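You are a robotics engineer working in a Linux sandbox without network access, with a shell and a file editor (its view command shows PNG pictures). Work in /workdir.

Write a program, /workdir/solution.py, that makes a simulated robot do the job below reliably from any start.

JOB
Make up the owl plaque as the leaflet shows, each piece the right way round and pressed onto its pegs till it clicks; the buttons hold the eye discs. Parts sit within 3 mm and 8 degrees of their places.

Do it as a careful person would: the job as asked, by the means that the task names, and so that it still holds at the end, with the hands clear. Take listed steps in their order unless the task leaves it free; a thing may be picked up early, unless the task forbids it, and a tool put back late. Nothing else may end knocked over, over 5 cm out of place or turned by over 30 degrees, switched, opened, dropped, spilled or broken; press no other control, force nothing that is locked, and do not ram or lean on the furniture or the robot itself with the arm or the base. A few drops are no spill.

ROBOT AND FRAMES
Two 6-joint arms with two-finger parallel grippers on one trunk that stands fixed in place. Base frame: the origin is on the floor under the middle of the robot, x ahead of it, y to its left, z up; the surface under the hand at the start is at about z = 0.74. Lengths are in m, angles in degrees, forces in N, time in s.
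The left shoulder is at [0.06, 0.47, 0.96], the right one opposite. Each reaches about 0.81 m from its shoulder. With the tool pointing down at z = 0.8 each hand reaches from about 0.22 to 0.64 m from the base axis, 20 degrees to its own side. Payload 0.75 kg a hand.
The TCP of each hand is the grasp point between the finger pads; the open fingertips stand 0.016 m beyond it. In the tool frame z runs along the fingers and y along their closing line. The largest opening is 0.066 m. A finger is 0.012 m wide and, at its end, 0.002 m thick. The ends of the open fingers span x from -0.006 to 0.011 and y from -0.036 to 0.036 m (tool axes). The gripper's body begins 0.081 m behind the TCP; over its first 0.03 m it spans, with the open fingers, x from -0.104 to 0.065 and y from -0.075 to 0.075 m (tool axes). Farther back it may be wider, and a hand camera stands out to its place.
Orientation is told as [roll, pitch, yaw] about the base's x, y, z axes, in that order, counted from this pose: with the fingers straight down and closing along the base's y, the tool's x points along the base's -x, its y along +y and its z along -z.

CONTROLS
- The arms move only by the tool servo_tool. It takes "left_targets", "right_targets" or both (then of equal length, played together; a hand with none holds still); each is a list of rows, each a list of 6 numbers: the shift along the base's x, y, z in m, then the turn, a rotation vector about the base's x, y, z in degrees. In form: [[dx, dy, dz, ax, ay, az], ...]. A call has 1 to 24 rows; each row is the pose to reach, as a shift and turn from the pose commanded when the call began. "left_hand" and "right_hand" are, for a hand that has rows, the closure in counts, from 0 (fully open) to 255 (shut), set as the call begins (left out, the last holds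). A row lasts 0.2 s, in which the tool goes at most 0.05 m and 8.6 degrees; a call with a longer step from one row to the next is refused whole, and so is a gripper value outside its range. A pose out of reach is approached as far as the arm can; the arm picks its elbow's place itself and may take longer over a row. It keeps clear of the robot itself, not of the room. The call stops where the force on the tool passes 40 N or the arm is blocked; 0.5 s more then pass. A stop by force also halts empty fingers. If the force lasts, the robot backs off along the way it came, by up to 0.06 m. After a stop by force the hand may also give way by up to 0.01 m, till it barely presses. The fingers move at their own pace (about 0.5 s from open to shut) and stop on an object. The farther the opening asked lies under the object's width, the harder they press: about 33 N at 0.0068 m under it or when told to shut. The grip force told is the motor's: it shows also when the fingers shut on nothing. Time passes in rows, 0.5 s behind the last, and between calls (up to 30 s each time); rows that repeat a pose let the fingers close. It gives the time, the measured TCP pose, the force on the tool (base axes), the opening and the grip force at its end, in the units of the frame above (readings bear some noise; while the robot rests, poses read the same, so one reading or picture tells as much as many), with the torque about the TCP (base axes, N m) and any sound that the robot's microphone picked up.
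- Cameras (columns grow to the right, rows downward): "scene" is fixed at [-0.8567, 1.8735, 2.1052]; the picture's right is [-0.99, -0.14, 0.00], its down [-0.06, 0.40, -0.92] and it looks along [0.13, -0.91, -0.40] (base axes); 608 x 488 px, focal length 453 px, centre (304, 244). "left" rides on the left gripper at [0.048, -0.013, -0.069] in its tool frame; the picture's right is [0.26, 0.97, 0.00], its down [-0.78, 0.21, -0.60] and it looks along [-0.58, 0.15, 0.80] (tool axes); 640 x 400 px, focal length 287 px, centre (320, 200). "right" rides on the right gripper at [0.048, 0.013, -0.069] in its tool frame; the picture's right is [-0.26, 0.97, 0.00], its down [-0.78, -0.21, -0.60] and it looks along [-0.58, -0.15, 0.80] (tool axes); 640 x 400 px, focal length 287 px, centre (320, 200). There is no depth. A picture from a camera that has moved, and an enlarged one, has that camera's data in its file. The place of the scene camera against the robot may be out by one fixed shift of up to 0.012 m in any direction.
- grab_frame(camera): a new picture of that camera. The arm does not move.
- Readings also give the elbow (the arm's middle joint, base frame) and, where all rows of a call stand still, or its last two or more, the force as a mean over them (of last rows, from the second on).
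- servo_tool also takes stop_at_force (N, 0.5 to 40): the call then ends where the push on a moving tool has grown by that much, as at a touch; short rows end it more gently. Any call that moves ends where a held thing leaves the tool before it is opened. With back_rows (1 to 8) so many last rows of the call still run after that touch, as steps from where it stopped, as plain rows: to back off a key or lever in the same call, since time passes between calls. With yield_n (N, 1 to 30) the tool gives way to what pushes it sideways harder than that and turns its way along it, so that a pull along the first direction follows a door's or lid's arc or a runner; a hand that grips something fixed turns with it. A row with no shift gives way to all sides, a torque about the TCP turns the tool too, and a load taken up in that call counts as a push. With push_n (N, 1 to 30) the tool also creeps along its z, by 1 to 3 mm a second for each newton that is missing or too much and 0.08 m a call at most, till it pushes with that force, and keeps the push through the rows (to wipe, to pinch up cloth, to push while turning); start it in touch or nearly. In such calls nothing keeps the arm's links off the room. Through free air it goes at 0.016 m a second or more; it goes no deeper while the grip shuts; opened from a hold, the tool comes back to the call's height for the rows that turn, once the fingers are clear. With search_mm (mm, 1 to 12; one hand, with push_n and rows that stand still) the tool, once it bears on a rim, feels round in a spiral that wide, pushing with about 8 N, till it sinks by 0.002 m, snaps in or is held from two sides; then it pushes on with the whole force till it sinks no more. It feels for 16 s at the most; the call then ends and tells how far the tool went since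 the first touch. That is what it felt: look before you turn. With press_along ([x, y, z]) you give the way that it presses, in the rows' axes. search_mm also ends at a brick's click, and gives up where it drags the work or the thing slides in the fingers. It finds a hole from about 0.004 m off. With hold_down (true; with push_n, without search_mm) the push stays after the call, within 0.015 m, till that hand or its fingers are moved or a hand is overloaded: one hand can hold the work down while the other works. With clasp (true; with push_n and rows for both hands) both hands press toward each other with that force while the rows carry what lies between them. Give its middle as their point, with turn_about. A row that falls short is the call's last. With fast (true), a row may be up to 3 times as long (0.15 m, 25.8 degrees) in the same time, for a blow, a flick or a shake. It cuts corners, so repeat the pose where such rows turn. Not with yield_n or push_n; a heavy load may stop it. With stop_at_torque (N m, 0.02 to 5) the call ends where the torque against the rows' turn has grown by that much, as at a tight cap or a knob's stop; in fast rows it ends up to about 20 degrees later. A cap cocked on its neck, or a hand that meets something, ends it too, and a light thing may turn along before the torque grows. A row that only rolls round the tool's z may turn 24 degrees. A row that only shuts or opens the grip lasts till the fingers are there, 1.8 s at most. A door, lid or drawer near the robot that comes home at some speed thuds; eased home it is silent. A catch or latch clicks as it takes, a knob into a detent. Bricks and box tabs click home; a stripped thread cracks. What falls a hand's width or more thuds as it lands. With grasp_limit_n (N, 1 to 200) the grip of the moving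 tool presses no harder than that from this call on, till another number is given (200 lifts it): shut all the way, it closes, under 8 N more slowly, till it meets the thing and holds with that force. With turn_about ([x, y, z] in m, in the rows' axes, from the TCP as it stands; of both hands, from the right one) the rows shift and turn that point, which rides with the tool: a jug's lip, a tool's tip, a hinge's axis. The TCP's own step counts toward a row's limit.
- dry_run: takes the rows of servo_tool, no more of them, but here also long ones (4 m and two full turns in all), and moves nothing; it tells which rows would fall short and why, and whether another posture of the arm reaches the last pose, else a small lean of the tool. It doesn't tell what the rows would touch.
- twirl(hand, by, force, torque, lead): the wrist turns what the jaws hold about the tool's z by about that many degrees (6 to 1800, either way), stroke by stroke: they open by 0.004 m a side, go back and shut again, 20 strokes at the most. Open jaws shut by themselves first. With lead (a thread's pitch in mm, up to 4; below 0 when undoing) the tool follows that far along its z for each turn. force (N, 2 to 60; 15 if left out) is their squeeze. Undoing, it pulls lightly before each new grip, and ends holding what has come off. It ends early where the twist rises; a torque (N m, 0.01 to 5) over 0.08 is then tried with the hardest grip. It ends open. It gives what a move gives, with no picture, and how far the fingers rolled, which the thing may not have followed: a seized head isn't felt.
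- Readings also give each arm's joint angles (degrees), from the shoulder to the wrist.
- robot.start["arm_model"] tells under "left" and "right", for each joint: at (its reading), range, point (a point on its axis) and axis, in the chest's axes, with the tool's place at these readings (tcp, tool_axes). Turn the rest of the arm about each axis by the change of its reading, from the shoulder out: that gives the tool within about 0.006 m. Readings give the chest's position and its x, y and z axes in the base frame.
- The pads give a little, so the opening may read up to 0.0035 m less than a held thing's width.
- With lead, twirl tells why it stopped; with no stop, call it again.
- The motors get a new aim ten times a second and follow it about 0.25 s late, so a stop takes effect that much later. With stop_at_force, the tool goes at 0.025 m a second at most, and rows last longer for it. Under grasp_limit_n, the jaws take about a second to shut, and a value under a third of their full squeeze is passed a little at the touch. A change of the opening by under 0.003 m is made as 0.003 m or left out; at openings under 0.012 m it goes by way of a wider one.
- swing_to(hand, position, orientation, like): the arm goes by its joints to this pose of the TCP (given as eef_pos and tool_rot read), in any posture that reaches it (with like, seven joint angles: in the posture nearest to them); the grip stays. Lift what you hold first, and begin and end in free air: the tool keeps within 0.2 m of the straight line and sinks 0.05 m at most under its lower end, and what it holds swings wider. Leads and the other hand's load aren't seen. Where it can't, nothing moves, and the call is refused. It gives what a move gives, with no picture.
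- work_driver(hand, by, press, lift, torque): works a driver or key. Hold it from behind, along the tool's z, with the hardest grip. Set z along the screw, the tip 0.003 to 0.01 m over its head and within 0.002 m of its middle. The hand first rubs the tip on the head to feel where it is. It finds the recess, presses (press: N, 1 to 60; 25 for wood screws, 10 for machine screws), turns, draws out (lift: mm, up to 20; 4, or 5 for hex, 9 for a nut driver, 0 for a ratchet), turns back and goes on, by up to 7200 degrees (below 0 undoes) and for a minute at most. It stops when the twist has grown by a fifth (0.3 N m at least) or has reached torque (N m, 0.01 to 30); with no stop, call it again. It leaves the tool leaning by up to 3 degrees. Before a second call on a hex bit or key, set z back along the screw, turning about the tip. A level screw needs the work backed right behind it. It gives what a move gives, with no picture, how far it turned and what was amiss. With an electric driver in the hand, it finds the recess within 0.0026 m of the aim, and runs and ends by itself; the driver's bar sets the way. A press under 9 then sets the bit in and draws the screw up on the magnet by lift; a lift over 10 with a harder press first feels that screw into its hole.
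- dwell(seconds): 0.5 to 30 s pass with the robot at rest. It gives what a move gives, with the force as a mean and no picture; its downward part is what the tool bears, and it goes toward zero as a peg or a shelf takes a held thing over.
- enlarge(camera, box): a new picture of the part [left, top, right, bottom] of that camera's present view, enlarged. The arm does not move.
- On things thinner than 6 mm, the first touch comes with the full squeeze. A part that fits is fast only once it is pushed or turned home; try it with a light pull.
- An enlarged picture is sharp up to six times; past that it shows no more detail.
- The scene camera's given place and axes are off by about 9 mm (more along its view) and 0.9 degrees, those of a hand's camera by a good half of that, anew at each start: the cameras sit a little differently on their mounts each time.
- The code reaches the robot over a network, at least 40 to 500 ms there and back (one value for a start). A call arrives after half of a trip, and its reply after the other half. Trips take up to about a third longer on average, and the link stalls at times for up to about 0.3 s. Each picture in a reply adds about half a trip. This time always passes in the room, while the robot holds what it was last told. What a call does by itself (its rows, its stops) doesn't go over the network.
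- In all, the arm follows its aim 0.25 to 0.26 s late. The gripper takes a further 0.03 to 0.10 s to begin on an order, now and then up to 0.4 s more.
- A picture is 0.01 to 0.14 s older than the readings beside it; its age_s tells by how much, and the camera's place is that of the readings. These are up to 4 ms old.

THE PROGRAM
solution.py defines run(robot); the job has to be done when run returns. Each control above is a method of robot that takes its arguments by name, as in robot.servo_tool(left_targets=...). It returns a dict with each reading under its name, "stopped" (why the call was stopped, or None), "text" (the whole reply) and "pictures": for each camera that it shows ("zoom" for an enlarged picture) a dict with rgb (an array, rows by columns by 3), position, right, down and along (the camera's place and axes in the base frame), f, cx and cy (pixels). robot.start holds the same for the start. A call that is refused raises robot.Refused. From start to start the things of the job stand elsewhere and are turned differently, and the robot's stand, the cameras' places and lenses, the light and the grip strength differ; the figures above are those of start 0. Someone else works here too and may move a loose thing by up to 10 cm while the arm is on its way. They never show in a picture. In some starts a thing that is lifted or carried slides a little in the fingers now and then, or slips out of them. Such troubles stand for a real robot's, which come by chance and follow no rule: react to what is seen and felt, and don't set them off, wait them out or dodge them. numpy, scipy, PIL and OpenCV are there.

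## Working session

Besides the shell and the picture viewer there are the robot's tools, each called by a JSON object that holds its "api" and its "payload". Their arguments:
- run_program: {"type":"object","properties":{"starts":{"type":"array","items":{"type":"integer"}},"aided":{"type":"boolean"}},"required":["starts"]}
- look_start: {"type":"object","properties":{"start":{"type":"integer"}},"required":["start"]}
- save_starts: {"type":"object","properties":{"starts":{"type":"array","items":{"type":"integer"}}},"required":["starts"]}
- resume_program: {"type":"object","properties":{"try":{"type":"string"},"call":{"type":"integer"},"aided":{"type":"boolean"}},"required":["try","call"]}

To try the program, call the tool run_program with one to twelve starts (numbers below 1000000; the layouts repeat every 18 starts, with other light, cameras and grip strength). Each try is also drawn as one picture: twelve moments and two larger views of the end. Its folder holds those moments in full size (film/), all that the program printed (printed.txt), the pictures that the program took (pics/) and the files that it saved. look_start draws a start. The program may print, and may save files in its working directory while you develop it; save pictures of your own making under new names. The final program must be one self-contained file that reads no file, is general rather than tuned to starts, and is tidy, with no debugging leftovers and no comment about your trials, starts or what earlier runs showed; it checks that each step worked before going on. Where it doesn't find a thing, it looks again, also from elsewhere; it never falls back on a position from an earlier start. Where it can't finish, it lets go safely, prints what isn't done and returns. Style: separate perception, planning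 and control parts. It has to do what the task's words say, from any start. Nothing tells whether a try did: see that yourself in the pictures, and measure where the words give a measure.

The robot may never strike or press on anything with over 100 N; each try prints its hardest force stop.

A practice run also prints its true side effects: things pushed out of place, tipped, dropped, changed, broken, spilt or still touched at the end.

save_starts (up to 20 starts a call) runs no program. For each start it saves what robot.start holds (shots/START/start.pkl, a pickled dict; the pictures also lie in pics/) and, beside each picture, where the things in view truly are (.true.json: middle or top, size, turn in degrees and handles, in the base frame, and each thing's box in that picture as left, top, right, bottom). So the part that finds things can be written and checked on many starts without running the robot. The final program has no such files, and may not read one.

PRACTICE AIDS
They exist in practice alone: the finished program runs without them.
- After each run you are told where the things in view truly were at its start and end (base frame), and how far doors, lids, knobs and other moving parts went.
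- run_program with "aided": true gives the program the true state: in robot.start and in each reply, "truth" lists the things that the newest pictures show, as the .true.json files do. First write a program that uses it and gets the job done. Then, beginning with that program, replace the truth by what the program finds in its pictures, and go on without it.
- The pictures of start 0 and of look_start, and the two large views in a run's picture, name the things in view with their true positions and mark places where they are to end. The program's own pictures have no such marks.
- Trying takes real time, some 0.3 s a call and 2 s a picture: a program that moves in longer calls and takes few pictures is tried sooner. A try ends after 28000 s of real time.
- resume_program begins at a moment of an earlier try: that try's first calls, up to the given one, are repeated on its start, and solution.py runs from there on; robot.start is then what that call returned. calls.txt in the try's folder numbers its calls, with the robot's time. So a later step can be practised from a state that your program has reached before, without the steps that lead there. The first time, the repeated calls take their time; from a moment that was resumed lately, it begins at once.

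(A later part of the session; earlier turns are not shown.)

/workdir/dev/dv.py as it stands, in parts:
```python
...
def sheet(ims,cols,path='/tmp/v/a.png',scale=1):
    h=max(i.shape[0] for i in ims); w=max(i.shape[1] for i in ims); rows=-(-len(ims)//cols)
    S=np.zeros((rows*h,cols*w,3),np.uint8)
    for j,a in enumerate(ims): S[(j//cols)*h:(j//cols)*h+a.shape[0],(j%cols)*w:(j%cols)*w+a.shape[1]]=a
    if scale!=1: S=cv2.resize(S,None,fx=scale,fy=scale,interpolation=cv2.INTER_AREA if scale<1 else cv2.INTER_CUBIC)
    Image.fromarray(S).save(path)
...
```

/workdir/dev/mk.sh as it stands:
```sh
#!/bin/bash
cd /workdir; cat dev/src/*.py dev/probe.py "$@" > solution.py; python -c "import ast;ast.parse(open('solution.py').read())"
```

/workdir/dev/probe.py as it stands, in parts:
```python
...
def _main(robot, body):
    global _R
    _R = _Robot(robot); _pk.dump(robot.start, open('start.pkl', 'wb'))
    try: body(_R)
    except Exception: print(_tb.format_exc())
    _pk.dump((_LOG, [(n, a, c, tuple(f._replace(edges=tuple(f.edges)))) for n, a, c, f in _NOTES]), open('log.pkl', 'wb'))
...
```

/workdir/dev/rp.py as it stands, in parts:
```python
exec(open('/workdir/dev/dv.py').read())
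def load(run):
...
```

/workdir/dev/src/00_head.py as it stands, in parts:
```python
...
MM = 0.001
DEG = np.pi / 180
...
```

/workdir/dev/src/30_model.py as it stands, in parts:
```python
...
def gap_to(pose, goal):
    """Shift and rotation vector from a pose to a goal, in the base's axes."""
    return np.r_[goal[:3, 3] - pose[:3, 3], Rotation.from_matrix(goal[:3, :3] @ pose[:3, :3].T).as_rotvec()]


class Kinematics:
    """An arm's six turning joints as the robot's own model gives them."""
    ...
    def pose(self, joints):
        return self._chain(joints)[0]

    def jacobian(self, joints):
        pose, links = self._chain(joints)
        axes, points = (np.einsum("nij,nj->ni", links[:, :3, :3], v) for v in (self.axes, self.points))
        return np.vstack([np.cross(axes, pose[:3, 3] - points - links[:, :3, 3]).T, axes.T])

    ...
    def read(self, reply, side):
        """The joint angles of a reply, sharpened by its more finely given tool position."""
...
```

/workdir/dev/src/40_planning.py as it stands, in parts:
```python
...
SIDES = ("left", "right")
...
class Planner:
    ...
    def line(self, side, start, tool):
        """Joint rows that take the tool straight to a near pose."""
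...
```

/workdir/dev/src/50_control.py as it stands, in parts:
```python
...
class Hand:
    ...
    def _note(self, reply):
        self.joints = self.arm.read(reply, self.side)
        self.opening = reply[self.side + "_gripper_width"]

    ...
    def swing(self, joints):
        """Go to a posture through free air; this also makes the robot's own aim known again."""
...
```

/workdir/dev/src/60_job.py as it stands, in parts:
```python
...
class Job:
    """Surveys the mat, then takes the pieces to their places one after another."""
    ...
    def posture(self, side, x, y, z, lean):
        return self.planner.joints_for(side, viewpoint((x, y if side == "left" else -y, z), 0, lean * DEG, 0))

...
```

{"api": "run_program", "payload": {"starts": [3]}}

```text
start 3: the program ran to its end; ended at 193 s after 236 calls; force stops 0; side effects: none; picture: runs/017_start3/film.png
truly, at the start (base frame, m): owl back board middle [0.38, 0.012, 0.753], turned -90.0 degrees; eye disc middle [0.347, 0.258, 0.745], turned -118.0 degrees; eye disc middle [0.292, -0.271, 0.745], turned 53.0 degrees; owl perch middle [0.375, -0.178, 0.745], turned 29.0 degrees; owl belly middle [0.377, 0.163, 0.745], turned -141.0 degrees; owl beak middle [0.505, 0.134, 0.745], turned -177.0 degrees; owl wing middle [0.456, 0.287, 0.745], turned 118.0 degrees; owl wing middle [0.504, -0.301, 0.745], turned 28.0 degrees; eye button middle [0.538, -0.136, 0.745], turned -1.0 degrees; eye button middle [0.531, -0.032, 0.745], turned -179.0 degrees
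truly, at the end (base frame, m): owl back board middle [0.38, 0.012, 0.753], turned -90.0 degrees; eye disc middle [0.347, 0.258, 0.745], turned -118.0 degrees; eye disc middle [0.292, -0.271, 0.745], turned 53.0 degrees; owl perch middle [0.375, -0.178, 0.745], turned 29.0 degrees; owl belly middle [0.377, 0.163, 0.745], turned -141.0 degrees; owl beak middle [0.505, 0.134, 0.745], turned -177.0 degrees; owl wing middle [0.456, 0.287, 0.745], turned 118.0 degrees; owl wing middle [0.504, -0.301, 0.745], turned 28.0 degrees; eye button middle [0.538, -0.136, 0.745], turned -1.0 degrees; eye button middle [0.531, -0.032, 0.745], turned -179.0 degrees; bead box middle [0.238, 0.535, 0.749], turned -82.0 degrees; owl leaflet middle [0.682, 0.02, 0.873], turned -90.0 degrees; ribbon reel middle [0.388, 0.585, 0.749], turned -110.0 degrees
truly, parts that move: pink mailer right inner wall turns from 90 (shut) to 0 (open) degrees: 0 at the start, 0 to 0 on the way, 0 at the end
```

```bash
cd /workdir; cat > /tmp/t6.py <<'E'
exec(open('dev/dv.py').read())
o=pickle.load(open(sys.argv[1],'rb'))
def plot(xs,ys,W=400,H=300,title=''):
    im=np.full((H,W,3),255,np.uint8); allx=np.concatenate(xs); ally=np.concatenate(ys)
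    x0,x1,y0,y1=allx.min(),allx.max(),ally.min(),ally.max()
    f=lambda x,y:(int(20+(x-x0)/(x1-x0+1e-9)*(W-30)),int(H-15-(y-y0)/(y1-y0+1e-9)*(H-40)))
    for g in np.arange(np.ceil(y0*5)/5,y1,.2): cv2.line(im,f(x0,g),f(x1,g),(225,225,225))
    for x,y,c in zip(xs,ys,[(200,0,0),(0,0,220),(0,150,0)]):
        for a,b in zip(zip(x,y),list(zip(x,y))[1:]): cv2.line(im,f(*a),f(*b),c,1,cv2.LINE_AA)
    cv2.putText(im,f'{title} x[{x0:.1f},{x1:.1f}] y[{y0:.2f},{y1:.2f}]',(5,14),0,.45,(0,0,0)); return im
t=[r for r in o if r[0]=='tri']; D=np.array([r[1] for r in t]); Q=np.array([r[2] for r in t])
ims=[plot([D[:,j]]*2,[Q[:,0,j],Q[:,1,j]],title=f'j{j+1}') for j in range(6)]
n=np.arange(len(D))
ims+=[plot([n]*2,[D[:,j]-Q[:,0,j],D[:,j]-Q[:,1,j]],title=f'e{j+1}') for j in range(6)]
sheet(ims,3)
E
python /tmp/t6.py runs/017_start3/id.pkl
```

```text
(no output)
```

View /tmp/v/a.png

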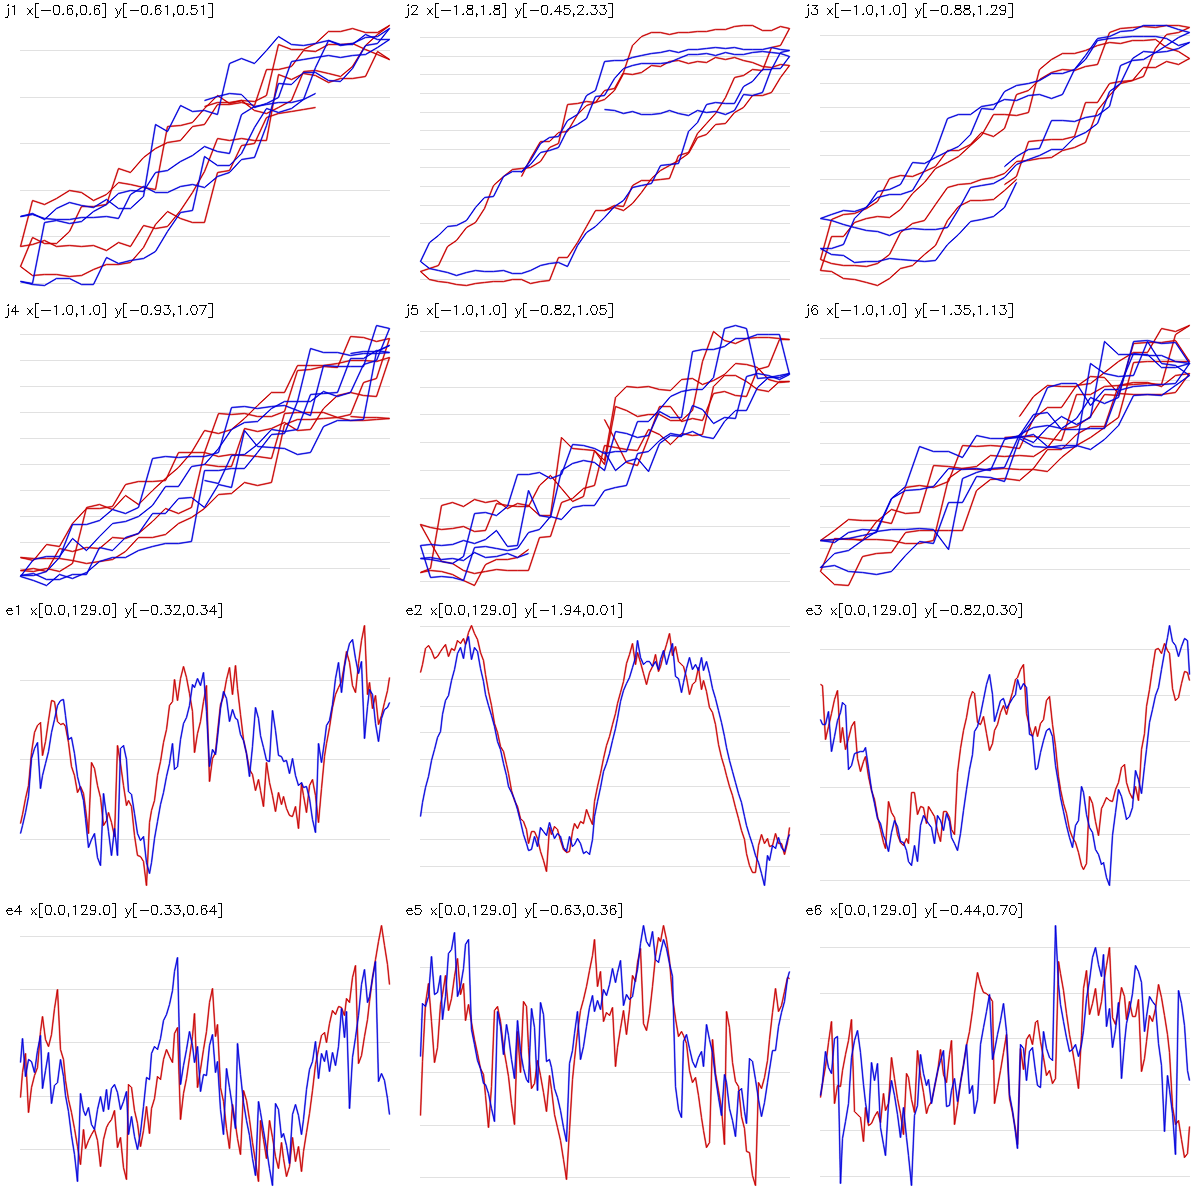

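```bash
cd /workdir; cat > /tmp/t7.py <<'E'
exec(open('dev/dv.py').read())
o=pickle.load(open('runs/017_start3/id.pkl','rb'))
st=pickle.load(open('runs/017_start3/start.pkl','rb')); log=pickle.load(open('runs/017_start3/log.pkl','rb'))[0]
K=Kinematics(st,'left'); q0=K.read(log[1][2],'left')
for i in list(range(0,60))+list(range(134,170)):
    tag,d,q,F,c=o[i]; qq=K.read(log[i+2][2],'left'); J=K.jacobian(qq)
    print(i,tag[:2],'q',q[0],'e',d-q[0],'cart',J@((d-q[0])*DEG)/[MM,MM,MM,DEG,DEG,DEG],'tau',-J.T@F[0])
E
python /tmp/t7.py | cut -c1-200
```

```text
0 st q [ 0.19  0.31 -0.11 -0.01  0.37  0.08] e [-0.19 -0.31  0.11  0.01 -0.37 -0.08] cart [ 1.59  0.1   1.58 -0.42 -0.4   0.12] tau [ 0.12  0.85  0.46  0.03 -0.2  -0.01]
1 st q [ 0.18  0.33 -0.11 -0.02  0.39  0.07] e [-0.18 -0.33  0.11  0.02 -0.39 -0.07] cart [ 1.58  0.01  1.7  -0.44 -0.42  0.11] tau [-0.33  0.68  0.78 -0.11  0.07  0.01]
2 st q [ 0.18  0.33 -0.07 -0.02  0.35  0.07] e [-0.18 -0.33  0.07  0.02 -0.35 -0.07] cart [ 1.69 -0.1   1.89 -0.44 -0.42  0.11] tau [ 0.12  0.94  0.82  0.05 -0.06  0.02]
3 st q [ 0.17  0.34 -0.06 -0.02  0.34  0.07] e [-0.17 -0.34  0.06  0.02 -0.34 -0.07] cart [ 1.69 -0.19  1.99 -0.46 -0.43  0.11] tau [-0.24  0.88  0.86 -0.15  0.02 -0.03]
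4 tr q [ 0.16  0.35 -0.05  0.    0.36  0.06] e [-0.16 -0.35  0.05 -0.   -0.36 -0.06] cart [ 1.8  -0.29  2.09 -0.47 -0.47  0.1 ] tau [ 0.11  1.06  0.88  0.03 -0.04 -0.03]
5 tr q [ 0.18  0.38  0.02 -0.02  0.22  0.07] e [-0.14 -0.29  0.04  0.09 -0.16  0.  ] cart [ 0.95 -0.03  1.71 -0.34 -0.23  0.19] tau [-0.01  0.94  1.02 -0.06  0.09 -0.04]
6 tr q [ 0.18  0.35  0.32 -0.02  0.06  0.07] e [-0.1  -0.17 -0.19  0.16  0.06  0.08] cart [ 1.   -0.75  1.95 -0.31 -0.11  0.27] tau [-0.14  0.87  1.2  -0.12  0.26 -0.02]
7 tr q [0.18 0.42 0.32 0.28 0.04 0.05] e [-0.06 -0.15 -0.14 -0.06  0.14  0.18] cart [ 0.85  0.    1.57 -0.06 -0.14  0.21] tau [-0.47  0.85  0.98 -0.11  0.25  0.04]
8 tr q [0.14 0.54 0.33 0.26 0.24 0.03] e [ 0.02 -0.18 -0.08  0.03 -0.    0.28] cart [ 0.39 -0.69  1.52 -0.2  -0.17  0.28] tau [ 0.    0.7   0.66 -0.    0.09 -0.  ]
9 tr q [0.13 0.69 0.33 0.28 0.46 0.47] e [ 0.07 -0.24 -0.02  0.08 -0.16 -0.08] cart [ 0.24 -1.22  1.65 -0.35 -0.25 -0.11] tau [ 0.11  0.45 -0.29  0.02 -0.25 -0.01]
10 tr q [0.15 0.77 0.35 0.32 0.46 0.47] e [ 0.09 -0.23  0.02  0.11 -0.11 -0.  ] cart [-0.23 -1.03  1.39 -0.28 -0.16 -0.03] tau [ 0.25  0.65  1.15  0.1   0.39 -0.01]
11 tr q [0.19 0.82 0.64 0.26 0.35 0.55] e [ 0.09 -0.19 -0.2   0.24  0.06 -0.01] cart [ 0.03 -1.93  2.14 -0.38 -0.09  0.03] tau [ 0.26  0.87  0.06  0.13 -0.21  0.  ]
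12 tr q [0.31 0.88 0.64 0.27 0.37 0.55] e [ 0.01 -0.16 -0.14  0.3   0.1   0.06] cart [-0.12 -1.25  1.68 -0.32  0.03  0.22] tau [ 0.07  0.74  0.71  0.01  0.17 -0.01]
13 tr q [0.31 0.95 0.8  0.43 0.36 0.56] e [ 0.05 -0.14 -0.24  0.21  0.17  0.13] cart [ 0.12 -1.47  1.94 -0.27 -0.02  0.2 ] tau [ 0.22  0.74  0.25  0.22 -0.28  0.04]
14 tr q [0.3  1.13 0.81 0.53 0.55 0.58] e [ 0.1  -0.23 -0.19  0.18  0.04  0.19] cart [ 0.16 -1.87  2.29 -0.37 -0.16  0.2 ] tau [ 0.17  0.56 -0.09  0.02 -0.16 -0.02]
15 tr q [0.29 1.15 0.82 0.55 0.56 0.56] e [ 0.15 -0.16 -0.14  0.23  0.08  0.28] cart [-0.6  -1.77  1.65 -0.28 -0.02  0.26] tau [ 0.15  1.28  1.06  0.04  0.1  -0.02]
16 tr q [0.33 1.27 0.86 0.53 0.54 1.04] e [ 0.15 -0.19 -0.11  0.33  0.17 -0.12] cart [-1.07 -1.66  1.7  -0.29  0.11 -0.08] tau [0.23 1.13 0.73 0.11 0.12 0.01]
17 tr q [0.42 1.27 1.09 0.53 0.53 1.13] e [ 0.1  -0.1  -0.27  0.4   0.23 -0.13] cart [-0.51 -2.08  1.87 -0.34  0.14 -0.  ] tau [-0.38  0.99  0.99 -0.06  0.1   0.07]
18 tr q [0.47 1.39 1.2  0.83 0.73 1.07] e [ 0.09 -0.13 -0.33  0.17  0.1  -0.15] cart [ 0.61 -2.19  2.23 -0.37 -0.15 -0.14] tau [-0.01  0.4  -0.44 -0.05 -0.32 -0.03]
19 tr q [0.51 1.45 1.22 0.79 0.74 1.1 ] e [ 0.09 -0.1  -0.28  0.14  0.14 -0.25] cart [ 0.34 -1.77  1.81 -0.26 -0.08 -0.26] tau [ 0.25  0.7   0.91  0.1   0.19 -0.01]
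20 tr q [0.48 1.58 1.27 0.8  0.94 0.87] e [ 0.08 -0.14 -0.27  0.06 -0.   -0.1 ] cart [ 0.86 -1.89  1.97 -0.33 -0.25 -0.15] tau [ 0.27  0.87  0.25  0.06 -0.16 -0.04]
21 tr q [0.48 1.58 1.29 0.8  0.94 0.87] e [ 0.04 -0.05 -0.35 -0.01  0.06 -0.18] cart [ 1.32 -1.69  1.75 -0.24 -0.24 -0.23] tau [-0.31  0.57  0.23 -0.18 -0.05 -0.03]
22 tr q [0.5  1.61 1.29 0.78 0.95 0.79] e [-0.02  0.01 -0.41 -0.06 -0.01 -0.17] cart [ 2.08 -1.7   1.61 -0.27 -0.32 -0.19] tau [ 0.27  0.26 -0.06  0.11 -0.16 -0.01]
23 tr q [0.48 1.77 1.26 0.77 0.96 0.68] e [-0.04 -0.06 -0.45 -0.12 -0.07 -0.14] cart [ 2.74 -1.89  2.17 -0.35 -0.47 -0.17] tau [-0.12  0.41 -0.57 -0.11 -0.55 -0.05]
24 tr q [0.48 1.9  1.27 0.76 0.95 0.58] e [-0.08 -0.1  -0.52 -0.19 -0.13 -0.12] cart [ 3.6  -2.09  2.71 -0.43 -0.64 -0.14] tau [-0.35  0.09 -0.72 -0.19 -0.58 -0.03]
25 tr q [0.43 1.9  1.27 0.76 0.95 0.55] e [-0.07 -0.19 -0.58 -0.26 -0.19 -0.17] cart [ 4.18 -2.51  3.52 -0.54 -0.82 -0.25] tau [-0.17  0.28 -1.04 -0.15 -0.67 -0.06]
26 tr q [0.4  1.88 1.26 0.55 0.91 0.35] e [-0.08 -0.26 -0.63 -0.12 -0.21 -0.04] cart [ 4.36 -3.12  4.17 -0.71 -0.84 -0.02] tau [-0.3  -0.46 -1.34 -0.23 -0.72 -0.05]
27 tr q [0.4  1.89 1.22 0.55 0.93 0.35] e [-0.12 -0.36 -0.66 -0.2  -0.29 -0.11] cart [ 5.12 -3.23  4.91 -0.82 -1.03 -0.1 ] tau [-0.13 -0.51 -2.18 -0.2  -1.2  -0.07]
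28 tr q [0.43 1.93 0.96 0.45 1.   0.24] e [-0.19 -0.49 -0.46 -0.17 -0.41 -0.08] cart [ 4.88 -2.52  4.93 -0.87 -1.05  0.01] tau [ 0.15 -0.33 -2.02 -0.02 -1.16 -0.04]
29 tr q [ 0.21  1.95  0.94  0.36  0.78 -0.04] e [-0.01 -0.6  -0.5  -0.14 -0.25  0.12] cart [ 3.96 -3.32  5.86 -0.87 -1.04  0.05] tau [-0.11 -0.39 -1.17 -0.01 -0.68 -0.  ]
30 tr q [ 0.18  1.99  0.9   0.27  0.43 -0.03] e [-0.02 -0.73 -0.53 -0.12  0.04  0.03] cart [ 3.55 -2.84  6.9  -0.79 -0.93 -0.02] tau [ 0.02 -0.47 -0.13 -0.09 -0.05 -0.04]
31 tr q [ 0.18  1.97  0.91  0.24  0.36 -0.01] e [-0.06 -0.8  -0.6  -0.17  0.05 -0.06] cart [ 4.22 -2.95  7.64 -0.86 -1.05 -0.09] tau [ 0.01 -0.4  -0.77 -0.11 -0.44 -0.04]
32 tr q [ 0.17  1.98  0.89  0.26  0.36 -0.03] e [-0.09 -0.9  -0.64 -0.26 -0.01 -0.13] cart [ 4.98 -3.03  8.46 -0.95 -1.24 -0.18] tau [ 0.34 -0.43 -1.    0.02 -0.44 -0.08]
33 tr q [ 0.21  1.93  0.84  0.09  0.4  -0.01] e [-0.17 -0.94 -0.65 -0.16 -0.11 -0.22] cart [ 5.43 -3.25  8.73 -1.11 -1.28 -0.14] tau [ 0.08 -1.16 -0.99 -0.03 -0.27  0.  ]
34 tr q [ 0.15  1.94  0.74 -0.03  0.4  -0.36] e [-0.15 -1.04 -0.62 -0.12 -0.17  0.05] cart [ 5.4  -3.54  9.28 -1.23 -1.36  0.14] tau [ 0.15 -1.11 -1.53 -0.05 -0.5  -0.05]
35 tr q [ 0.09  1.92  0.7  -0.11  0.39 -0.41] e [-0.13 -1.11 -0.64 -0.1  -0.21  0.03] cart [ 5.58 -3.94  9.83 -1.33 -1.45  0.1 ] tau [ 0.06 -0.88 -1.18 -0.05 -0.36 -0.03]
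36 tr q [ 0.08  1.96  0.42 -0.2   0.43 -0.4 ] e [-0.16 -1.24 -0.42 -0.09 -0.32 -0.07] cart [ 5.04 -3.23  9.77 -1.35 -1.44  0.04] tau [ 0.01 -1.11 -1.28 -0.1  -0.18 -0.06]
37 tr q [ 0.07  1.94  0.36 -0.3   0.46 -0.42] e [-0.19 -1.31 -0.42 -0.05 -0.4  -0.12] cart [ 5.4  -3.4  10.23 -1.48 -1.52  0.04] tau [-0.39 -0.76 -1.11 -0.24 -0.43 -0.03]
38 tr q [-0.2   1.89  0.39 -0.24  0.04 -0.76] e [ 0.04 -1.35 -0.51 -0.19 -0.04  0.15] cart [ 4.27 -3.76 11.02 -1.23 -1.47  0.01] tau [-0.15 -0.82  0.84 -0.11  0.75 -0.02]
39 tr q [-0.19  1.89  0.29 -0.34  0.14 -0.73] e [-0.01 -1.44 -0.48 -0.16 -0.2   0.04] cart [ 4.72 -3.95 11.48 -1.4  -1.6  -0.04] tau [ 0.18 -1.64 -1.62 -0.01 -0.2  -0.04]
40 tr q [-0.18  1.82  0.24 -0.3  -0.19 -0.73] e [-0.06 -1.46 -0.49 -0.27  0.07 -0.04] cart [ 4.58 -2.84 11.72 -1.17 -1.49 -0.12] tau [-0.06 -1.09  0.64 -0.17  0.74 -0.08]
41 tr q [-0.17  1.8   0.24 -0.33 -0.23 -0.72] e [-0.11 -1.53 -0.56 -0.32  0.05 -0.13] cart [ 5.35 -2.94 12.46 -1.25 -1.62 -0.19] tau [-0.2  -1.15  0.15 -0.19  0.68 -0.05]
42 tr q [-0.22  1.81  0.11 -0.76 -0.13 -0.83] e [-0.1  -1.63 -0.48  0.04 -0.11 -0.09] cart [ 4.7  -3.89 12.82 -1.59 -1.55  0.03] tau [-0.12 -1.9  -1.13 -0.17  0.23 -0.07]
43 tr q [-0.24  1.63  0.07 -0.82 -0.03 -0.92] e [-0.12 -1.54 -0.5   0.03 -0.26 -0.08] cart [ 5.13 -4.14 12.31 -1.64 -1.61  0.06] tau [-0.26 -0.98  0.27 -0.19  0.48 -0.02]
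44 tr q [-0.21  1.54  0.02 -0.8  -0.11 -0.91] e [-0.19 -1.54 -0.52 -0.06 -0.24 -0.01] cart [ 5.68 -3.64 12.41 -1.59 -1.67  0.15] tau [ 0.19 -0.8   0.34 -0.02  0.55 -0.04]
45 tr q [-0.2   1.5   0.03 -0.82 -0.26 -0.9 ] e [-0.24 -1.59 -0.59 -0.1  -0.15  0.05] cart [ 6.14 -3.43 13.08 -1.58 -1.72  0.23] tau [-0.05 -1.29  0.01 -0.13  0.42 -0.07]
46 tr q [-0.24  1.51  0.01 -0.81 -0.26 -0.92] e [-0.24 -1.69 -0.63 -0.19 -0.21  0.15] cart [ 6.8  -3.68 13.93 -1.67 -1.91  0.29] tau [-0.04 -1.55 -0.65 -0.09  0.3  -0.04]
47 tr q [-0.26  1.49 -0.19 -0.8  -0.25 -0.74] e [-0.26 -1.76 -0.5  -0.13 -0.28  0.05] cart [ 6.35 -3.36 13.86 -1.71 -1.88  0.23] tau [-0.02 -1.5  -0.67 -0.09  0.13 -0.04]
48 tr q [-0.24  1.48 -0.25 -0.82 -0.24 -0.62] e [-0.32 -1.84 -0.5  -0.04 -0.35  0.01] cart [ 6.69 -3.53 14.44 -1.88 -1.93  0.3 ] tau [-0.   -1.81 -0.86 -0.1   0.3  -0.03]
49 tr q [-0.44  1.06 -0.29 -0.64 -0.44 -0.67] e [-0.16 -1.51 -0.53 -0.14 -0.21  0.13] cart [ 5.53 -3.39 12.41 -1.49 -1.69  0.21] tau [-0.13 -0.94  0.57  0.03  0.67  0.03]
50 tr q [-0.43  1.02 -0.3  -0.67 -0.44 -0.66] e [-0.13 -1.56 -0.58 -0.05 -0.26  0.19] cart [ 5.6  -4.14 13.   -1.66 -1.74  0.29] tau [-0.19 -1.25 -0.33  0.04  0.45  0.07]
51 tr q [-0.42  0.87 -0.34 -0.64 -0.41 -0.21] e [-0.1  -1.5  -0.6  -0.01 -0.36 -0.18] cart [ 5.64 -4.57 12.69 -1.72 -1.75 -0.08] tau [ 0.07 -1.32 -0.21 -0.06  0.36 -0.03]
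52 tr q [-0.44  0.81 -0.67 -0.65 -0.42 -0.22] e [-0.04 -1.53 -0.33  0.07 -0.41 -0.09] cart [ 4.08 -3.97 11.77 -1.64 -1.57 -0.02] tau [ 0.02 -1.57 -1.18 -0.04  0.02  0.01]
53 tr q [-0.44  0.8  -0.71 -0.56 -0.42 -0.24] e [-0.   -1.61 -0.23  0.06 -0.46  0.01] cart [ 3.7  -3.86 11.89 -1.65 -1.6   0.04] tau [ 0.08 -0.83  0.29  0.13  0.44  0.04]
54 tr q [-0.44  0.78 -0.72 -0.57 -0.41 -0.24] e [ 0.04 -1.68 -0.15  0.14 -0.53  0.09] cart [ 3.22 -4.16 12.03 -1.74 -1.6   0.11] tau [-0.03 -0.54  1.05  0.08  0.83  0.04]
55 tr q [-0.44  0.71 -0.72 -0.53 -0.39 -0.25] e [ 0.08 -1.7  -0.09  0.17 -0.61  0.17] cart [ 2.92 -4.34 11.87 -1.79 -1.6   0.18] tau [-0.09 -1.25  0.19  0.05  0.72  0.02]
56 tr q [-0.46  0.61 -0.73 -0.44 -0.52 -0.23] e [ 0.14 -1.69 -0.02  0.15 -0.42  0.23] cart [ 1.85 -3.75 11.5  -1.59 -1.42  0.17] tau [-0.17 -0.92  1.09  0.02  0.97  0.04]
57 tr q [-0.43  0.37 -0.7  -0.34 -0.66 -0.24] e [ 0.15 -1.54  0.01  0.13 -0.23  0.32] cart [ 1.06 -2.95 10.36 -1.31 -1.17  0.24] tau [-0.26 -0.17  2.23  0.    1.36  0.04]
58 tr q [-0.44  0.22 -0.63 -0.38 -0.67 -0.24] e [ 0.2  -1.48  0.01  0.23 -0.15  0.4 ] cart [ 0.35 -3.23 10.   -1.29 -1.01  0.32] tau [-0.22 -0.09  2.28  0.04  1.47  0.08]
59 tr q [-0.35  0.17 -0.44 -0.33 -0.72 -0.26] e [ 0.15 -1.52 -0.12  0.26 -0.05  0.49] cart [ 0.89 -3.37 10.77 -1.35 -1.04  0.47] tau [-0.12  0.19  2.57  0.03  1.45  0.07]
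134 st q [ 0.12  0.68 -0.3  -0.72  0.48  0.18] e [ 0.04 -1.51 -0.62 -0.24  0.14  0.65] cart [ 4.26 -3.67 12.78 -1.26 -1.56  0.47] tau [-0.25 -1.46 -1.2  -0.17 -0.06  0.01]
135 ho q [ 0.13  0.62 -0.27 -1.04  0.46  0.37] e [ 0.03 -1.45 -0.65  0.07  0.17  0.45] cart [ 3.64 -4.24 12.49 -1.41 -1.33  0.46] tau [ 0.12 -1.16 -0.68 -0.07  0.06 -0.01]
136 st q [ 0.06  1.1   0.01  0.36  0.65 -1.04] e [ 0.07 -0.28  0.08  0.51 -0.02  0.05] cart [-1.4  -1.35  1.48 -0.45  0.15  0.26] tau [-0.18  1.21  0.91  0.01  0.1   0.05]
137 ho q [ 0.07  1.12  0.03  0.37  0.66 -1.04] e [ 0.06 -0.3   0.06  0.5  -0.03  0.04] cart [-1.22 -1.43  1.69 -0.48  0.11  0.26] tau [-0.17  1.3   1.09 -0.02  0.19  0.01]
138 st q [ 0.09 -0.03  0.48 -0.53  0.69 -0.44] e [ 0.34 -1.65 -0.02 -0.12  0.04  0.52] cart [ 0.34 -2.99 10.95 -1.08 -1.24  0.12] tau [-0.25 -0.14  2.33 -0.17  1.49 -0.02]
139 ho q [ 0.1  -0.09  0.53 -0.55  0.66 -0.33] e [ 0.33 -1.59 -0.07 -0.1   0.07  0.41] cart [ 0.43 -3.09 10.75 -1.07 -1.19  0.03] tau [-0.05 -0.64  1.79 -0.12  1.43 -0.04]
140 st q [-0.34  0.25 -0.42 -0.62  0.68 -0.33] e [ 0.1  -0.53 -0.52 -0.13 -0.34  0.62] cart [ 3.51 -3.84  5.85 -0.9  -1.08  0.45] tau [-0.32 -0.58 -2.48 -0.28 -1.5  -0.06]
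141 ho q [-0.33  0.26 -0.45 -0.64  0.65 -0.32] e [ 0.09 -0.53 -0.5  -0.11 -0.31  0.61] cart [ 3.31 -3.65  5.75 -0.88 -1.03  0.46] tau [-0.06 -0.24 -1.81 -0.14 -1.21 -0.03]
142 st q [-0.19  0.26  1.12  0.37  0.34  0.18] e [ 0.33 -0.68 -0.13  0.59  0.03  0.12] cart [-1.54 -3.98  4.99 -0.89 -0.2   0.12] tau [0.1  0.6  1.49 0.19 0.57 0.08]
143 ho q [-0.19  0.24  1.27  0.4   0.28  0.17] e [ 0.32 -0.66 -0.27  0.56  0.09  0.13] cart [-0.94 -4.37  5.49 -0.92 -0.27  0.11] tau [0.23 0.59 1.65 0.25 0.72 0.09]
144 st q [-0.    0.28  0.03  0.36  0.26 -0.32] e [ 0.23 -0.68 -0.76  0.08 -0.21 -0.06] cart [ 3.33 -5.81  7.86 -1.21 -1.12 -0.25] tau [ 0.51 -0.58 -1.46  0.12 -0.79 -0.08]
145 ho q [-0.    0.28  0.01  0.36  0.14 -0.42] e [ 0.23 -0.68 -0.74  0.08 -0.09  0.04] cart [ 2.93 -5.42  7.77 -1.11 -1.02 -0.15] tau [-0.02 -0.86 -1.89 -0.14 -0.87 -0.07]
146 st q [-0.    1.57  1.02 -0.16 -0.04 -0.44] e [-0.01 -0.16 -0.15 -0.12  0.18  0.09] cart [ 0.74 -0.09  1.72 -0.02 -0.17  0.03] tau [ 0.32  1.51  1.33  0.01  0.05 -0.06]
147 ho q [-0.02  1.6   1.04 -0.14 -0.03 -0.46] e [ 0.01 -0.2  -0.17 -0.14  0.18  0.1 ] cart [ 0.85 -0.29  2.01 -0.05 -0.22  0.01] tau [-0.01  1.21  1.01 -0.09 -0.03 -0.04]
148 st q [ 0.    1.09  0.41  0.45 -0.16  0.06] e [ 0.11 -1.67 -0.62  0.33 -0.39  0.19] cart [ 4.39 -6.8  13.68 -2.09 -1.7   0.26] tau [ 0.   -1.56 -0.99  0.15 -0.11  0.05]
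149 ho q [ 0.01  1.06  0.38  0.45 -0.16  0.06] e [ 0.1  -1.65 -0.59  0.33 -0.38  0.19] cart [ 4.26 -6.57 13.39 -2.04 -1.66  0.27] tau [-0.05 -1.52 -0.74  0.07  0.04  0.05]
150 st q [-0.22  1.59  0.31 -0.34  0.76 -0.71] e [-0.27 -0.39  0.26 -0.18 -0.01 -0.18] cart [ 0.92  2.38  1.49  0.   -0.2  -0.  ] tau [ 0.05  0.97  0.81 -0.09  0.21 -0.05]
151 ho q [-0.26  1.63  0.33 -0.38  0.76 -0.71] e [-0.24 -0.43  0.24 -0.14 -0.01 -0.17] cart [ 0.79  1.99  1.8  -0.06 -0.21 -0.01] tau [ 0.03  1.13  0.73 -0.19  0.08 -0.14]
152 st q [-0.29  0.34  0.38  0.29 -0.23 -0.84] e [ 0.09 -1.6  -0.47  0.3  -0.31 -0.05] cart [ 3.49 -5.57 12.66 -1.85 -1.51  0.02] tau [ 0.07 -1.06  0.3   0.16  0.52  0.06]
153 ho q [-0.27  0.31  0.37  0.3  -0.24 -0.84] e [ 0.08 -1.57 -0.46  0.29 -0.3  -0.06] cart [ 3.49 -5.39 12.45 -1.82 -1.49  0.02] tau [ 0.03 -1.42 -0.2   0.13  0.37  0.05]
154 st q [-0.19  0.29 -0.08  0.21 -0.35  0.03] e [ 0.07 -1.38 -0.74 -0.05 -0.05  0.31] cart [ 4.54 -5.   12.49 -1.49 -1.56  0.21] tau [ 0.27 -1.09 -0.73  0.04  0.05 -0.03]
155 ho q [-0.17  0.28 -0.11  0.17 -0.34  0.05] e [ 0.06 -1.37 -0.71 -0.01 -0.06  0.29] cart [ 4.44 -4.9  12.31 -1.5  -1.52  0.23] tau [ 0.17 -1.59 -1.22 -0.03 -0.09 -0.06]
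156 st q [-0.19  1.98 -0.11 -0.59  0.2   0.69] e [-0.17 -0.38 -0.16 -0.2   0.06  0.17] cart [ 2.23  0.25  3.21 -0.21 -0.46  0.23] tau [-0.13  0.36 -0.28 -0.12 -0.19  0.  ]
157 ho q [-0.21  1.99 -0.11 -0.73  0.19  0.77] e [-0.15 -0.4  -0.16 -0.06  0.07  0.09] cart [ 1.84 -0.15  3.31 -0.31 -0.38  0.21] tau [-0.18  0.55  0.03 -0.18 -0.12 -0.06]
158 st q [-0.19  1.99 -0.07 -0.46  0.18  0.75] e [ 0.12 -0.36  0.07  0.31  0.06  0.24] cart [-1.26 -1.14  2.06 -0.33  0.01  0.29] tau [0.04 1.1  1.13 0.11 0.21 0.04]
159 ho q [-0.17  1.99  0.14 -0.45  0.15  0.75] e [ 0.1  -0.35 -0.14  0.3   0.09  0.24] cart [-0.26 -1.94  2.94 -0.46 -0.12  0.3 ] tau [0.15 0.69 1.01 0.13 0.28 0.01]
160 st q [ 0.48  1.37  0.52 -0.2   0.22  0.77] e [ 0.06 -1.51 -0.    0.2  -0.16 -0.19] cart [ 1.37 -2.81  9.92 -1.31 -1.05 -0.14] tau [-0.02  0.03  2.35  0.01  1.44  0.01]
161 ho q [ 0.52  1.25  0.61 -0.23  0.17  0.74] e [ 0.02 -1.39 -0.1   0.23 -0.12 -0.17] cart [ 1.68 -2.9   9.53 -1.28 -0.99 -0.07] tau [ 0.34 -0.33  2.18  0.11  1.42 -0.03]
162 st q [ 0.15  1.25  0.62  0.53 -0.33  0.36] e [-0.25 -0.41 -0.2   0.33 -0.44  0.1 ] cart [ 2.95 -1.98  3.5  -0.93 -0.55  0.54] tau [ 0.08  0.21  0.04  0.14 -0.22  0.05]
163 ho q [ 0.11  1.28  0.61  0.56 -0.34  0.38] e [-0.21 -0.43 -0.18  0.3  -0.43  0.08] cart [ 2.74 -2.    3.59 -0.91 -0.56  0.47] tau [-0.17  0.15 -0.19  0.04 -0.35  0.06]
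164 st q [0.44 1.59 0.16 0.66 0.57 0.66] e [ 0.07  0.09 -1.13  0.07  0.39  0.25] cart [ 3.55 -4.56  4.24 -0.5  -0.42  0.21] tau [-0.02 -0.37 -2.15 -0.03 -1.07 -0.01]
165 ho q [0.44 1.63 0.1  0.66 0.63 0.66] e [ 0.07  0.05 -1.07  0.07  0.33  0.25] cart [ 3.45 -4.47  4.24 -0.52 -0.45  0.21] tau [ 0.05 -0.36 -2.03 -0.03 -1.02 -0.03]
166 st q [-0.25  1.87  0.72  0.65  0.23 -0.49] e [-0.17 -0.17  0.06 -0.   -0.27 -0.05] cart [ 1.38  0.21  0.79 -0.26 -0.27  0.13] tau [-0.24  1.19  0.96 -0.21 -0.06 -0.05]
167 ho q [-0.28  1.88  0.75  0.66  0.24 -0.56] e [-0.14 -0.18  0.03 -0.01 -0.28  0.02] cart [ 1.46 -0.07  1.   -0.29 -0.32  0.16] tau [ 0.07  1.24  1.26 -0.03  0.12 -0.04]
168 st q [0.31 1.92 0.05 0.16 0.29 0.43] e [ 0.05 -0.4  -0.51 -0.09 -0.41  0.43] cart [ 3.72 -3.86  4.72 -0.87 -0.99  0.33] tau [-0.21 -0.15 -1.47 -0.16 -0.97 -0.02]
169 ho q [0.33 1.93 0.03 0.14 0.26 0.45] e [ 0.03 -0.41 -0.5  -0.06 -0.37  0.41] cart [ 3.61 -3.66  4.72 -0.86 -0.95  0.35] tau [-0.05 -0.18 -0.98 -0.03 -0.73 -0.01]
```

```bash
cd /workdir; cat > dev/x4.py <<'E'
def _body(robot):
    job = Job(robot); H = job.hands
    for side, hand in H.items():
        hand.swing(job.posture(side, 0.33 if side == 'left' else 0.48, 0.2 if side == 'left' else 0.1, 0.88, 0))
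    base = {s: H[s].aim.copy() for s in SIDES}; out = []
    def send(ds, tag=''):
        k = {}
        for s, h in H.items():
            k[s + '_targets'] = [(gap_to(h.arm.pose(h.aim), h.arm.pose(base[s] + d * DEG)) / _UNIT * [MM, MM, MM, 1, 1, 1]).tolist() for d in ds]
            h.aim = base[s] + ds[-1] * DEG
        r = robot.servo_tool(**k)
        for s, h in H.items(): h._note(r)
        out.append((tag, ds[-1].copy(), [(H[s].joints - base[s]) / DEG for s in SIDES], [np.r_[r[s + '_contact_force'], r[s + '_torque']] for s in SIDES], r['clock']))
    rng = np.random.default_rng(0)
    back = -np.array([0.35 + 0.5, 1.55 + 1.0, 0.6 + 0.6, 0.4 + 1.0, -0.5 - 1.0, 0.4 + 1.0])
    for tag, shape in (('jump', [1, 1, 1, 0, 0]), ('ramp2', [1, 1, 1, .5, 0, 0]), ('ramp5', [1, 1, 1, .6, .45, .3, .15, 0, 0]), ('big', [2, 2, 2, 1, .5, 0, 0])):
        for i in range(16):
            d = rng.uniform(-.25, .25, 6); send([d + s * back for s in shape], tag)
    half = np.array([0.3, 0.9, 0.5, 0.4, 0.45, 0.4])
    for tag, shape in (('dither1', [a * (-1) ** k for k, a in enumerate(np.linspace(2.4, 0, 13))]), ('dither2', [a * (-1) ** k for k, a in enumerate(np.linspace(1.8, 0, 10)) for _ in (0, 1)])):
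        for i in range(16):
            d = rng.uniform(-.25, .25, 6); send([d + s * half for s in shape], tag)
    _pk.dump(out, open('id.pkl', 'wb'))
    a = robot.dwell(seconds=0.5)
    for i in range(30): b = robot.servo_tool(left_targets=[[0, 0, 0, 0, 0, 0.04]], right_targets=[[0, 0.00004, 0, 0, 0, 0]])
    for i in range(30): b = robot.servo_tool(left_targets=[[0, 0, 0, 0, 0, 0.04]], right_targets=[[0, 0.00004, 0, 0, 0, 0]])
    print(a['left_tool_rot'], b['left_tool_rot'], a['right_eef_pos'], b['right_eef_pos'])
    for i in range(3):
        b = robot.dwell(seconds=10); print(b['left_eef_pos'], b['left_tool_rot'], b['right_eef_pos'], b['right_tool_rot'])
def run(robot): _main(robot, _body)
E
dev/mk.sh dev/x4.py
cat > /tmp/t8.py <<'E'
exec(open('dev/dv.py').read())
d=sorted(glob.glob('runs/*'))[-1]; o=pickle.load(open(d+'/id.pkl','rb'))
st=pickle.load(open(d+'/start.pkl','rb')); log=pickle.load(open(d+'/log.pkl','rb'))[0]
for tag in dict.fromkeys(r[0] for r in o):
    for k,s in enumerate(SIDES):
        K=Kinematics(st,s); J=K.jacobian(K.read(log[1][2],s))
        E=np.array([r[1]-r[2][k] for r in o if r[0]==tag])[1:]
        print(tag,s[0],'mean',E.mean(0),'sd',E.std(0),'cart sd',((E*DEG)@J.T/[MM,MM,MM,DEG,DEG,DEG]).std(0))
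E
```

```text
(no output)
```

{"api": "run_program", "payload": {"starts": [3]}}

```text
start 3: the program ran to its end; ended at 96 s after 51 calls; force stops 0; side effects: none; picture: runs/018_start3/film.png
truly, at the start (base frame, m): owl back board middle [0.38, 0.012, 0.753], turned -90.0 degrees; eye disc middle [0.347, 0.258, 0.745], turned -118.0 degrees; eye disc middle [0.292, -0.271, 0.745], turned 53.0 degrees; owl perch middle [0.375, -0.178, 0.745], turned 29.0 degrees; owl belly middle [0.377, 0.163, 0.745], turned -141.0 degrees; owl beak middle [0.505, 0.134, 0.745], turned -177.0 degrees; owl wing middle [0.456, 0.287, 0.745], turned 118.0 degrees; owl wing middle [0.504, -0.301, 0.745], turned 28.0 degrees; eye button middle [0.538, -0.136, 0.745], turned -1.0 degrees; eye button middle [0.531, -0.032, 0.745], turned -179.0 degrees
truly, at the end (base frame, m): owl back board middle [0.38, 0.012, 0.753], turned -90.0 degrees; eye disc middle [0.347, 0.258, 0.745], turned -118.0 degrees; eye disc middle [0.292, -0.271, 0.745], turned 53.0 degrees; owl perch middle [0.375, -0.178, 0.745], turned 29.0 degrees; owl belly middle [0.377, 0.163, 0.745], turned -141.0 degrees; owl beak middle [0.505, 0.134, 0.745], turned -177.0 degrees; owl wing middle [0.456, 0.287, 0.745], turned 118.0 degrees; owl wing middle [0.504, -0.301, 0.745], turned 28.0 degrees; eye button middle [0.538, -0.136, 0.745], turned -1.0 degrees; eye button middle [0.531, -0.032, 0.745], turned -179.0 degrees; owl leaflet middle [0.682, 0.02, 0.873], turned -90.0 degrees; bead box middle [0.238, 0.535, 0.749], turned -82.0 degrees; ribbon reel middle [0.388, 0.585, 0.749], turned -110.0 degrees
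truly, parts that move: pink mailer right inner wall turns from 90 (shut) to 0 (open) degrees: 0 at the start, 0 to 0 on the way, 0 at the end
Traceback (most recent call last):
  File "solution.py", line 1231, in _main
    try: body(_R)
         ~~~~^^^^
  File "solution.py", line 1268, in _body
    d = rng.uniform(-.25, .25, 6); send([d + s * back for s in shape], tag)
                                   ~~~~^^^^^^^^^^^^^^^^^^^^^^^^^^^^^^^^^^^^
  File "solution.py", line 1261, in send
    r = robot.servo_tool(**k)
  File "solution.py", line 1204, in call
    o = getattr(s._r, name)(**k); s.n += 1
Refused: row 1 steps farther than a row can; nothing moved
```

```bash
cd /workdir; python /tmp/t8.py
```

```text
Traceback (most recent call last):
  File "/tmp/t8.py", line 2, in <module>
    d=sorted(glob.glob('runs/*'))[-1]; o=pickle.load(open(d+'/id.pkl','rb'))
                                                     ~~~~^^^^^^^^^^^^^^^^^^
FileNotFoundError: [Errno 2] No such file or directory: 'runs/018_start3/id.pkl'
```

```bash
cd /workdir; sed -i "s/('big', \[2, 2, 2, 1, .5, 0, 0\])/('big', [1, 1.6, 1.6, 1.6, 1, .5, 0, 0])/" dev/x4.py; dev/mk.sh dev/x4.py
```

```text
(no output)
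```

{"api": "run_program", "payload": {"starts": [3]}}

```text
start 3: the program ran to its end; ended at 132 s after 67 calls; force stops 0; side effects: none; picture: runs/019_start3/film.png
truly, at the start (base frame, m): owl back board middle [0.38, 0.012, 0.753], turned -90.0 degrees; eye disc middle [0.347, 0.258, 0.745], turned -118.0 degrees; eye disc middle [0.292, -0.271, 0.745], turned 53.0 degrees; owl perch middle [0.375, -0.178, 0.745], turned 29.0 degrees; owl belly middle [0.377, 0.163, 0.745], turned -141.0 degrees; owl beak middle [0.505, 0.134, 0.745], turned -177.0 degrees; owl wing middle [0.456, 0.287, 0.745], turned 118.0 degrees; owl wing middle [0.504, -0.301, 0.745], turned 28.0 degrees; eye button middle [0.538, -0.136, 0.745], turned -1.0 degrees; eye button middle [0.531, -0.032, 0.745], turned -179.0 degrees
truly, at the end (base frame, m): owl back board middle [0.38, 0.012, 0.753], turned -90.0 degrees; eye disc middle [0.347, 0.258, 0.745], turned -118.0 degrees; eye disc middle [0.292, -0.271, 0.745], turned 53.0 degrees; owl perch middle [0.375, -0.178, 0.745], turned 29.0 degrees; owl belly middle [0.377, 0.163, 0.745], turned -141.0 degrees; owl beak middle [0.505, 0.134, 0.745], turned -177.0 degrees; owl wing middle [0.456, 0.287, 0.745], turned 118.0 degrees; owl wing middle [0.504, -0.301, 0.745], turned 28.0 degrees; eye button middle [0.538, -0.136, 0.745], turned -1.0 degrees; eye button middle [0.531, -0.032, 0.745], turned -179.0 degrees; owl leaflet middle [0.682, 0.02, 0.873], turned -90.0 degrees; bead box middle [0.238, 0.535, 0.749], turned -82.0 degrees; ribbon reel middle [0.388, 0.585, 0.749], turned -110.0 degrees
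truly, parts that move: pink mailer right inner wall turns from 90 (shut) to 0 (open) degrees: 0 at the start, 0 to 0 on the way, 0 at the end
Traceback (most recent call last):
  File "solution.py", line 1231, in _main
    try: body(_R)
         ~~~~^^^^
  File "solution.py", line 1272, in _body
    d = rng.uniform(-.25, .25, 6); send([d + s * half for s in shape], tag)
                                   ~~~~^^^^^^^^^^^^^^^^^^^^^^^^^^^^^^^^^^^^
  File "solution.py", line 1261, in send
    r = robot.servo_tool(**k)
  File "solution.py", line 1204, in call
    o = getattr(s._r, name)(**k); s.n += 1
Refused: row 2 steps farther than a row can; nothing moved
```

```bash
cd /workdir; python /tmp/t8.py
```

```text
Traceback (most recent call last):
  File "/tmp/t8.py", line 2, in <module>
    d=sorted(glob.glob('runs/*'))[-1]; o=pickle.load(open(d+'/id.pkl','rb'))
                                                     ~~~~^^^^^^^^^^^^^^^^^^
FileNotFoundError: [Errno 2] No such file or directory: 'runs/019_start3/id.pkl'
```

```bash
cd /workdir; sed -i "s/r = robot.servo_tool(\*\*k)/r = robot.servo_tool(**k, fast=tag.startswith('dith'))/" dev/x4.py; dev/mk.sh dev/x4.py
```

```text
(no output)
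```

{"api": "run_program", "payload": {"starts": [3], "aided": true}}

```text
start 3: the program ran to its end; ended at 339 s after 162 calls; force stops 0; side effects: none; picture: runs/020_start3/film.png
truly, at the start (base frame, m): owl back board middle [0.38, 0.012, 0.753], turned -90.0 degrees; eye disc middle [0.347, 0.258, 0.745], turned -118.0 degrees; eye disc middle [0.292, -0.271, 0.745], turned 53.0 degrees; owl perch middle [0.375, -0.178, 0.745], turned 29.0 degrees; owl belly middle [0.377, 0.163, 0.745], turned -141.0 degrees; owl beak middle [0.505, 0.134, 0.745], turned -177.0 degrees; owl wing middle [0.456, 0.287, 0.745], turned 118.0 degrees; owl wing middle [0.504, -0.301, 0.745], turned 28.0 degrees; eye button middle [0.538, -0.136, 0.745], turned -1.0 degrees; eye button middle [0.531, -0.032, 0.745], turned -179.0 degrees
truly, at the end (base frame, m): owl back board middle [0.38, 0.012, 0.753], turned -90.0 degrees; eye disc middle [0.347, 0.258, 0.745], turned -118.0 degrees; eye disc middle [0.292, -0.271, 0.745], turned 53.0 degrees; owl perch middle [0.375, -0.178, 0.745], turned 29.0 degrees; owl belly middle [0.377, 0.163, 0.745], turned -141.0 degrees; owl beak middle [0.505, 0.134, 0.745], turned -177.0 degrees; owl wing middle [0.456, 0.287, 0.745], turned 118.0 degrees; owl wing middle [0.504, -0.301, 0.745], turned 28.0 degrees; eye button middle [0.538, -0.136, 0.745], turned -1.0 degrees; eye button middle [0.531, -0.032, 0.745], turned -179.0 degrees; owl leaflet middle [0.682, 0.02, 0.873], turned -90.0 degrees; bead box middle [0.238, 0.535, 0.749], turned -82.0 degrees; ribbon reel middle [0.388, 0.585, 0.749], turned -110.0 degrees
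truly, parts that move: pink mailer right inner wall turns from 90 (shut) to 0 (open) degrees: 0 at the start, 0 to 0 on the way, 0 at the end
[0.7, 0.4, 0.0] [0.5, 0.6, 2.0] [0.4766, -0.1033, 0.8639] [0.4779, -0.1022, 0.8672]
[0.3287, 0.2018, 0.8744] [0.5, 0.6, 2.1] [0.478, -0.1021, 0.8673] [-0.9, 0.8, 0.2]
[0.3288, 0.2018, 0.8744] [0.5, 0.6, 2.1] [0.478, -0.1021, 0.8675] [-0.9, 0.7, 0.2]
[0.3288, 0.2019, 0.8744] [0.5, 0.6, 2.1] [0.478, -0.1021, 0.8676] [-0.8, 0.7, 0.2]
```

```bash
cd /workdir; python /tmp/t8.py
```

```text
jump l mean [ 0.13 -0.17  0.03  0.19 -0.28  0.12] sd [0.15 0.2  0.21 0.1  0.19 0.25] cart sd [0.91 0.72 0.98 0.12 0.1  0.13]
jump r mean [-0.02 -0.56  0.02  0.16 -0.16  0.14] sd [0.11 0.22 0.51 0.08 0.37 0.18] cart sd [0.8  0.88 1.2  0.13 0.09 0.12]
ramp2 l mean [ 0.13 -0.32  0.1   0.15 -0.17  0.07] sd [0.16 0.1  0.15 0.12 0.15 0.26] cart sd [0.88 0.73 0.51 0.08 0.11 0.1 ]
ramp2 r mean [ 0.1  -0.5  -0.19  0.11 -0.14  0.15] sd [0.06 0.24 0.39 0.07 0.24 0.15] cart sd [0.84 0.54 1.49 0.17 0.2  0.12]
ramp5 l mean [ 0.11 -0.24 -0.15  0.12  0.01  0.08] sd [0.12 0.13 0.13 0.1  0.12 0.15] cart sd [0.61 0.59 0.67 0.13 0.09 0.12]
ramp5 r mean [ 0.15 -0.46 -0.24  0.19 -0.09  0.12] sd [0.06 0.12 0.17 0.11 0.17 0.18] cart sd [0.51 0.47 1.01 0.17 0.11 0.14]
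big l mean [ 0.08 -0.18 -0.11  0.24 -0.1  -0.09] sd [0.11 0.11 0.16 0.12 0.12 0.13] cart sd [0.74 0.7  0.44 0.1  0.08 0.09]
big r mean [ 0.13 -0.35 -0.38  0.12  0.03  0.18] sd [0.1  0.13 0.24 0.08 0.21 0.14] cart sd [0.77 0.56 0.95 0.11 0.1  0.18]
dither1 l mean [-0.02 -0.65 -0.46  0.12  0.03 -0.11] sd [0.12 0.17 0.16 0.06 0.09 0.15] cart sd [0.62 0.99 0.94 0.11 0.11 0.12]
dither1 r mean [-0.   -1.2  -0.76  0.03  0.15  0.06] sd [0.08 0.34 0.37 0.08 0.21 0.13] cart sd [1.21 0.69 3.46 0.2  0.23 0.08]
dither2 l mean [-0.02 -0.88 -0.4   0.09 -0.02 -0.13] sd [0.08 0.11 0.15 0.05 0.07 0.16] cart sd [0.69 0.67 0.62 0.09 0.09 0.13]
dither2 r mean [ 0.02 -1.27 -0.51  0.02  0.01  0.01] sd [0.08 0.28 0.39 0.06 0.24 0.16] cart sd [1.01 0.54 3.02 0.19 0.19 0.16]
```

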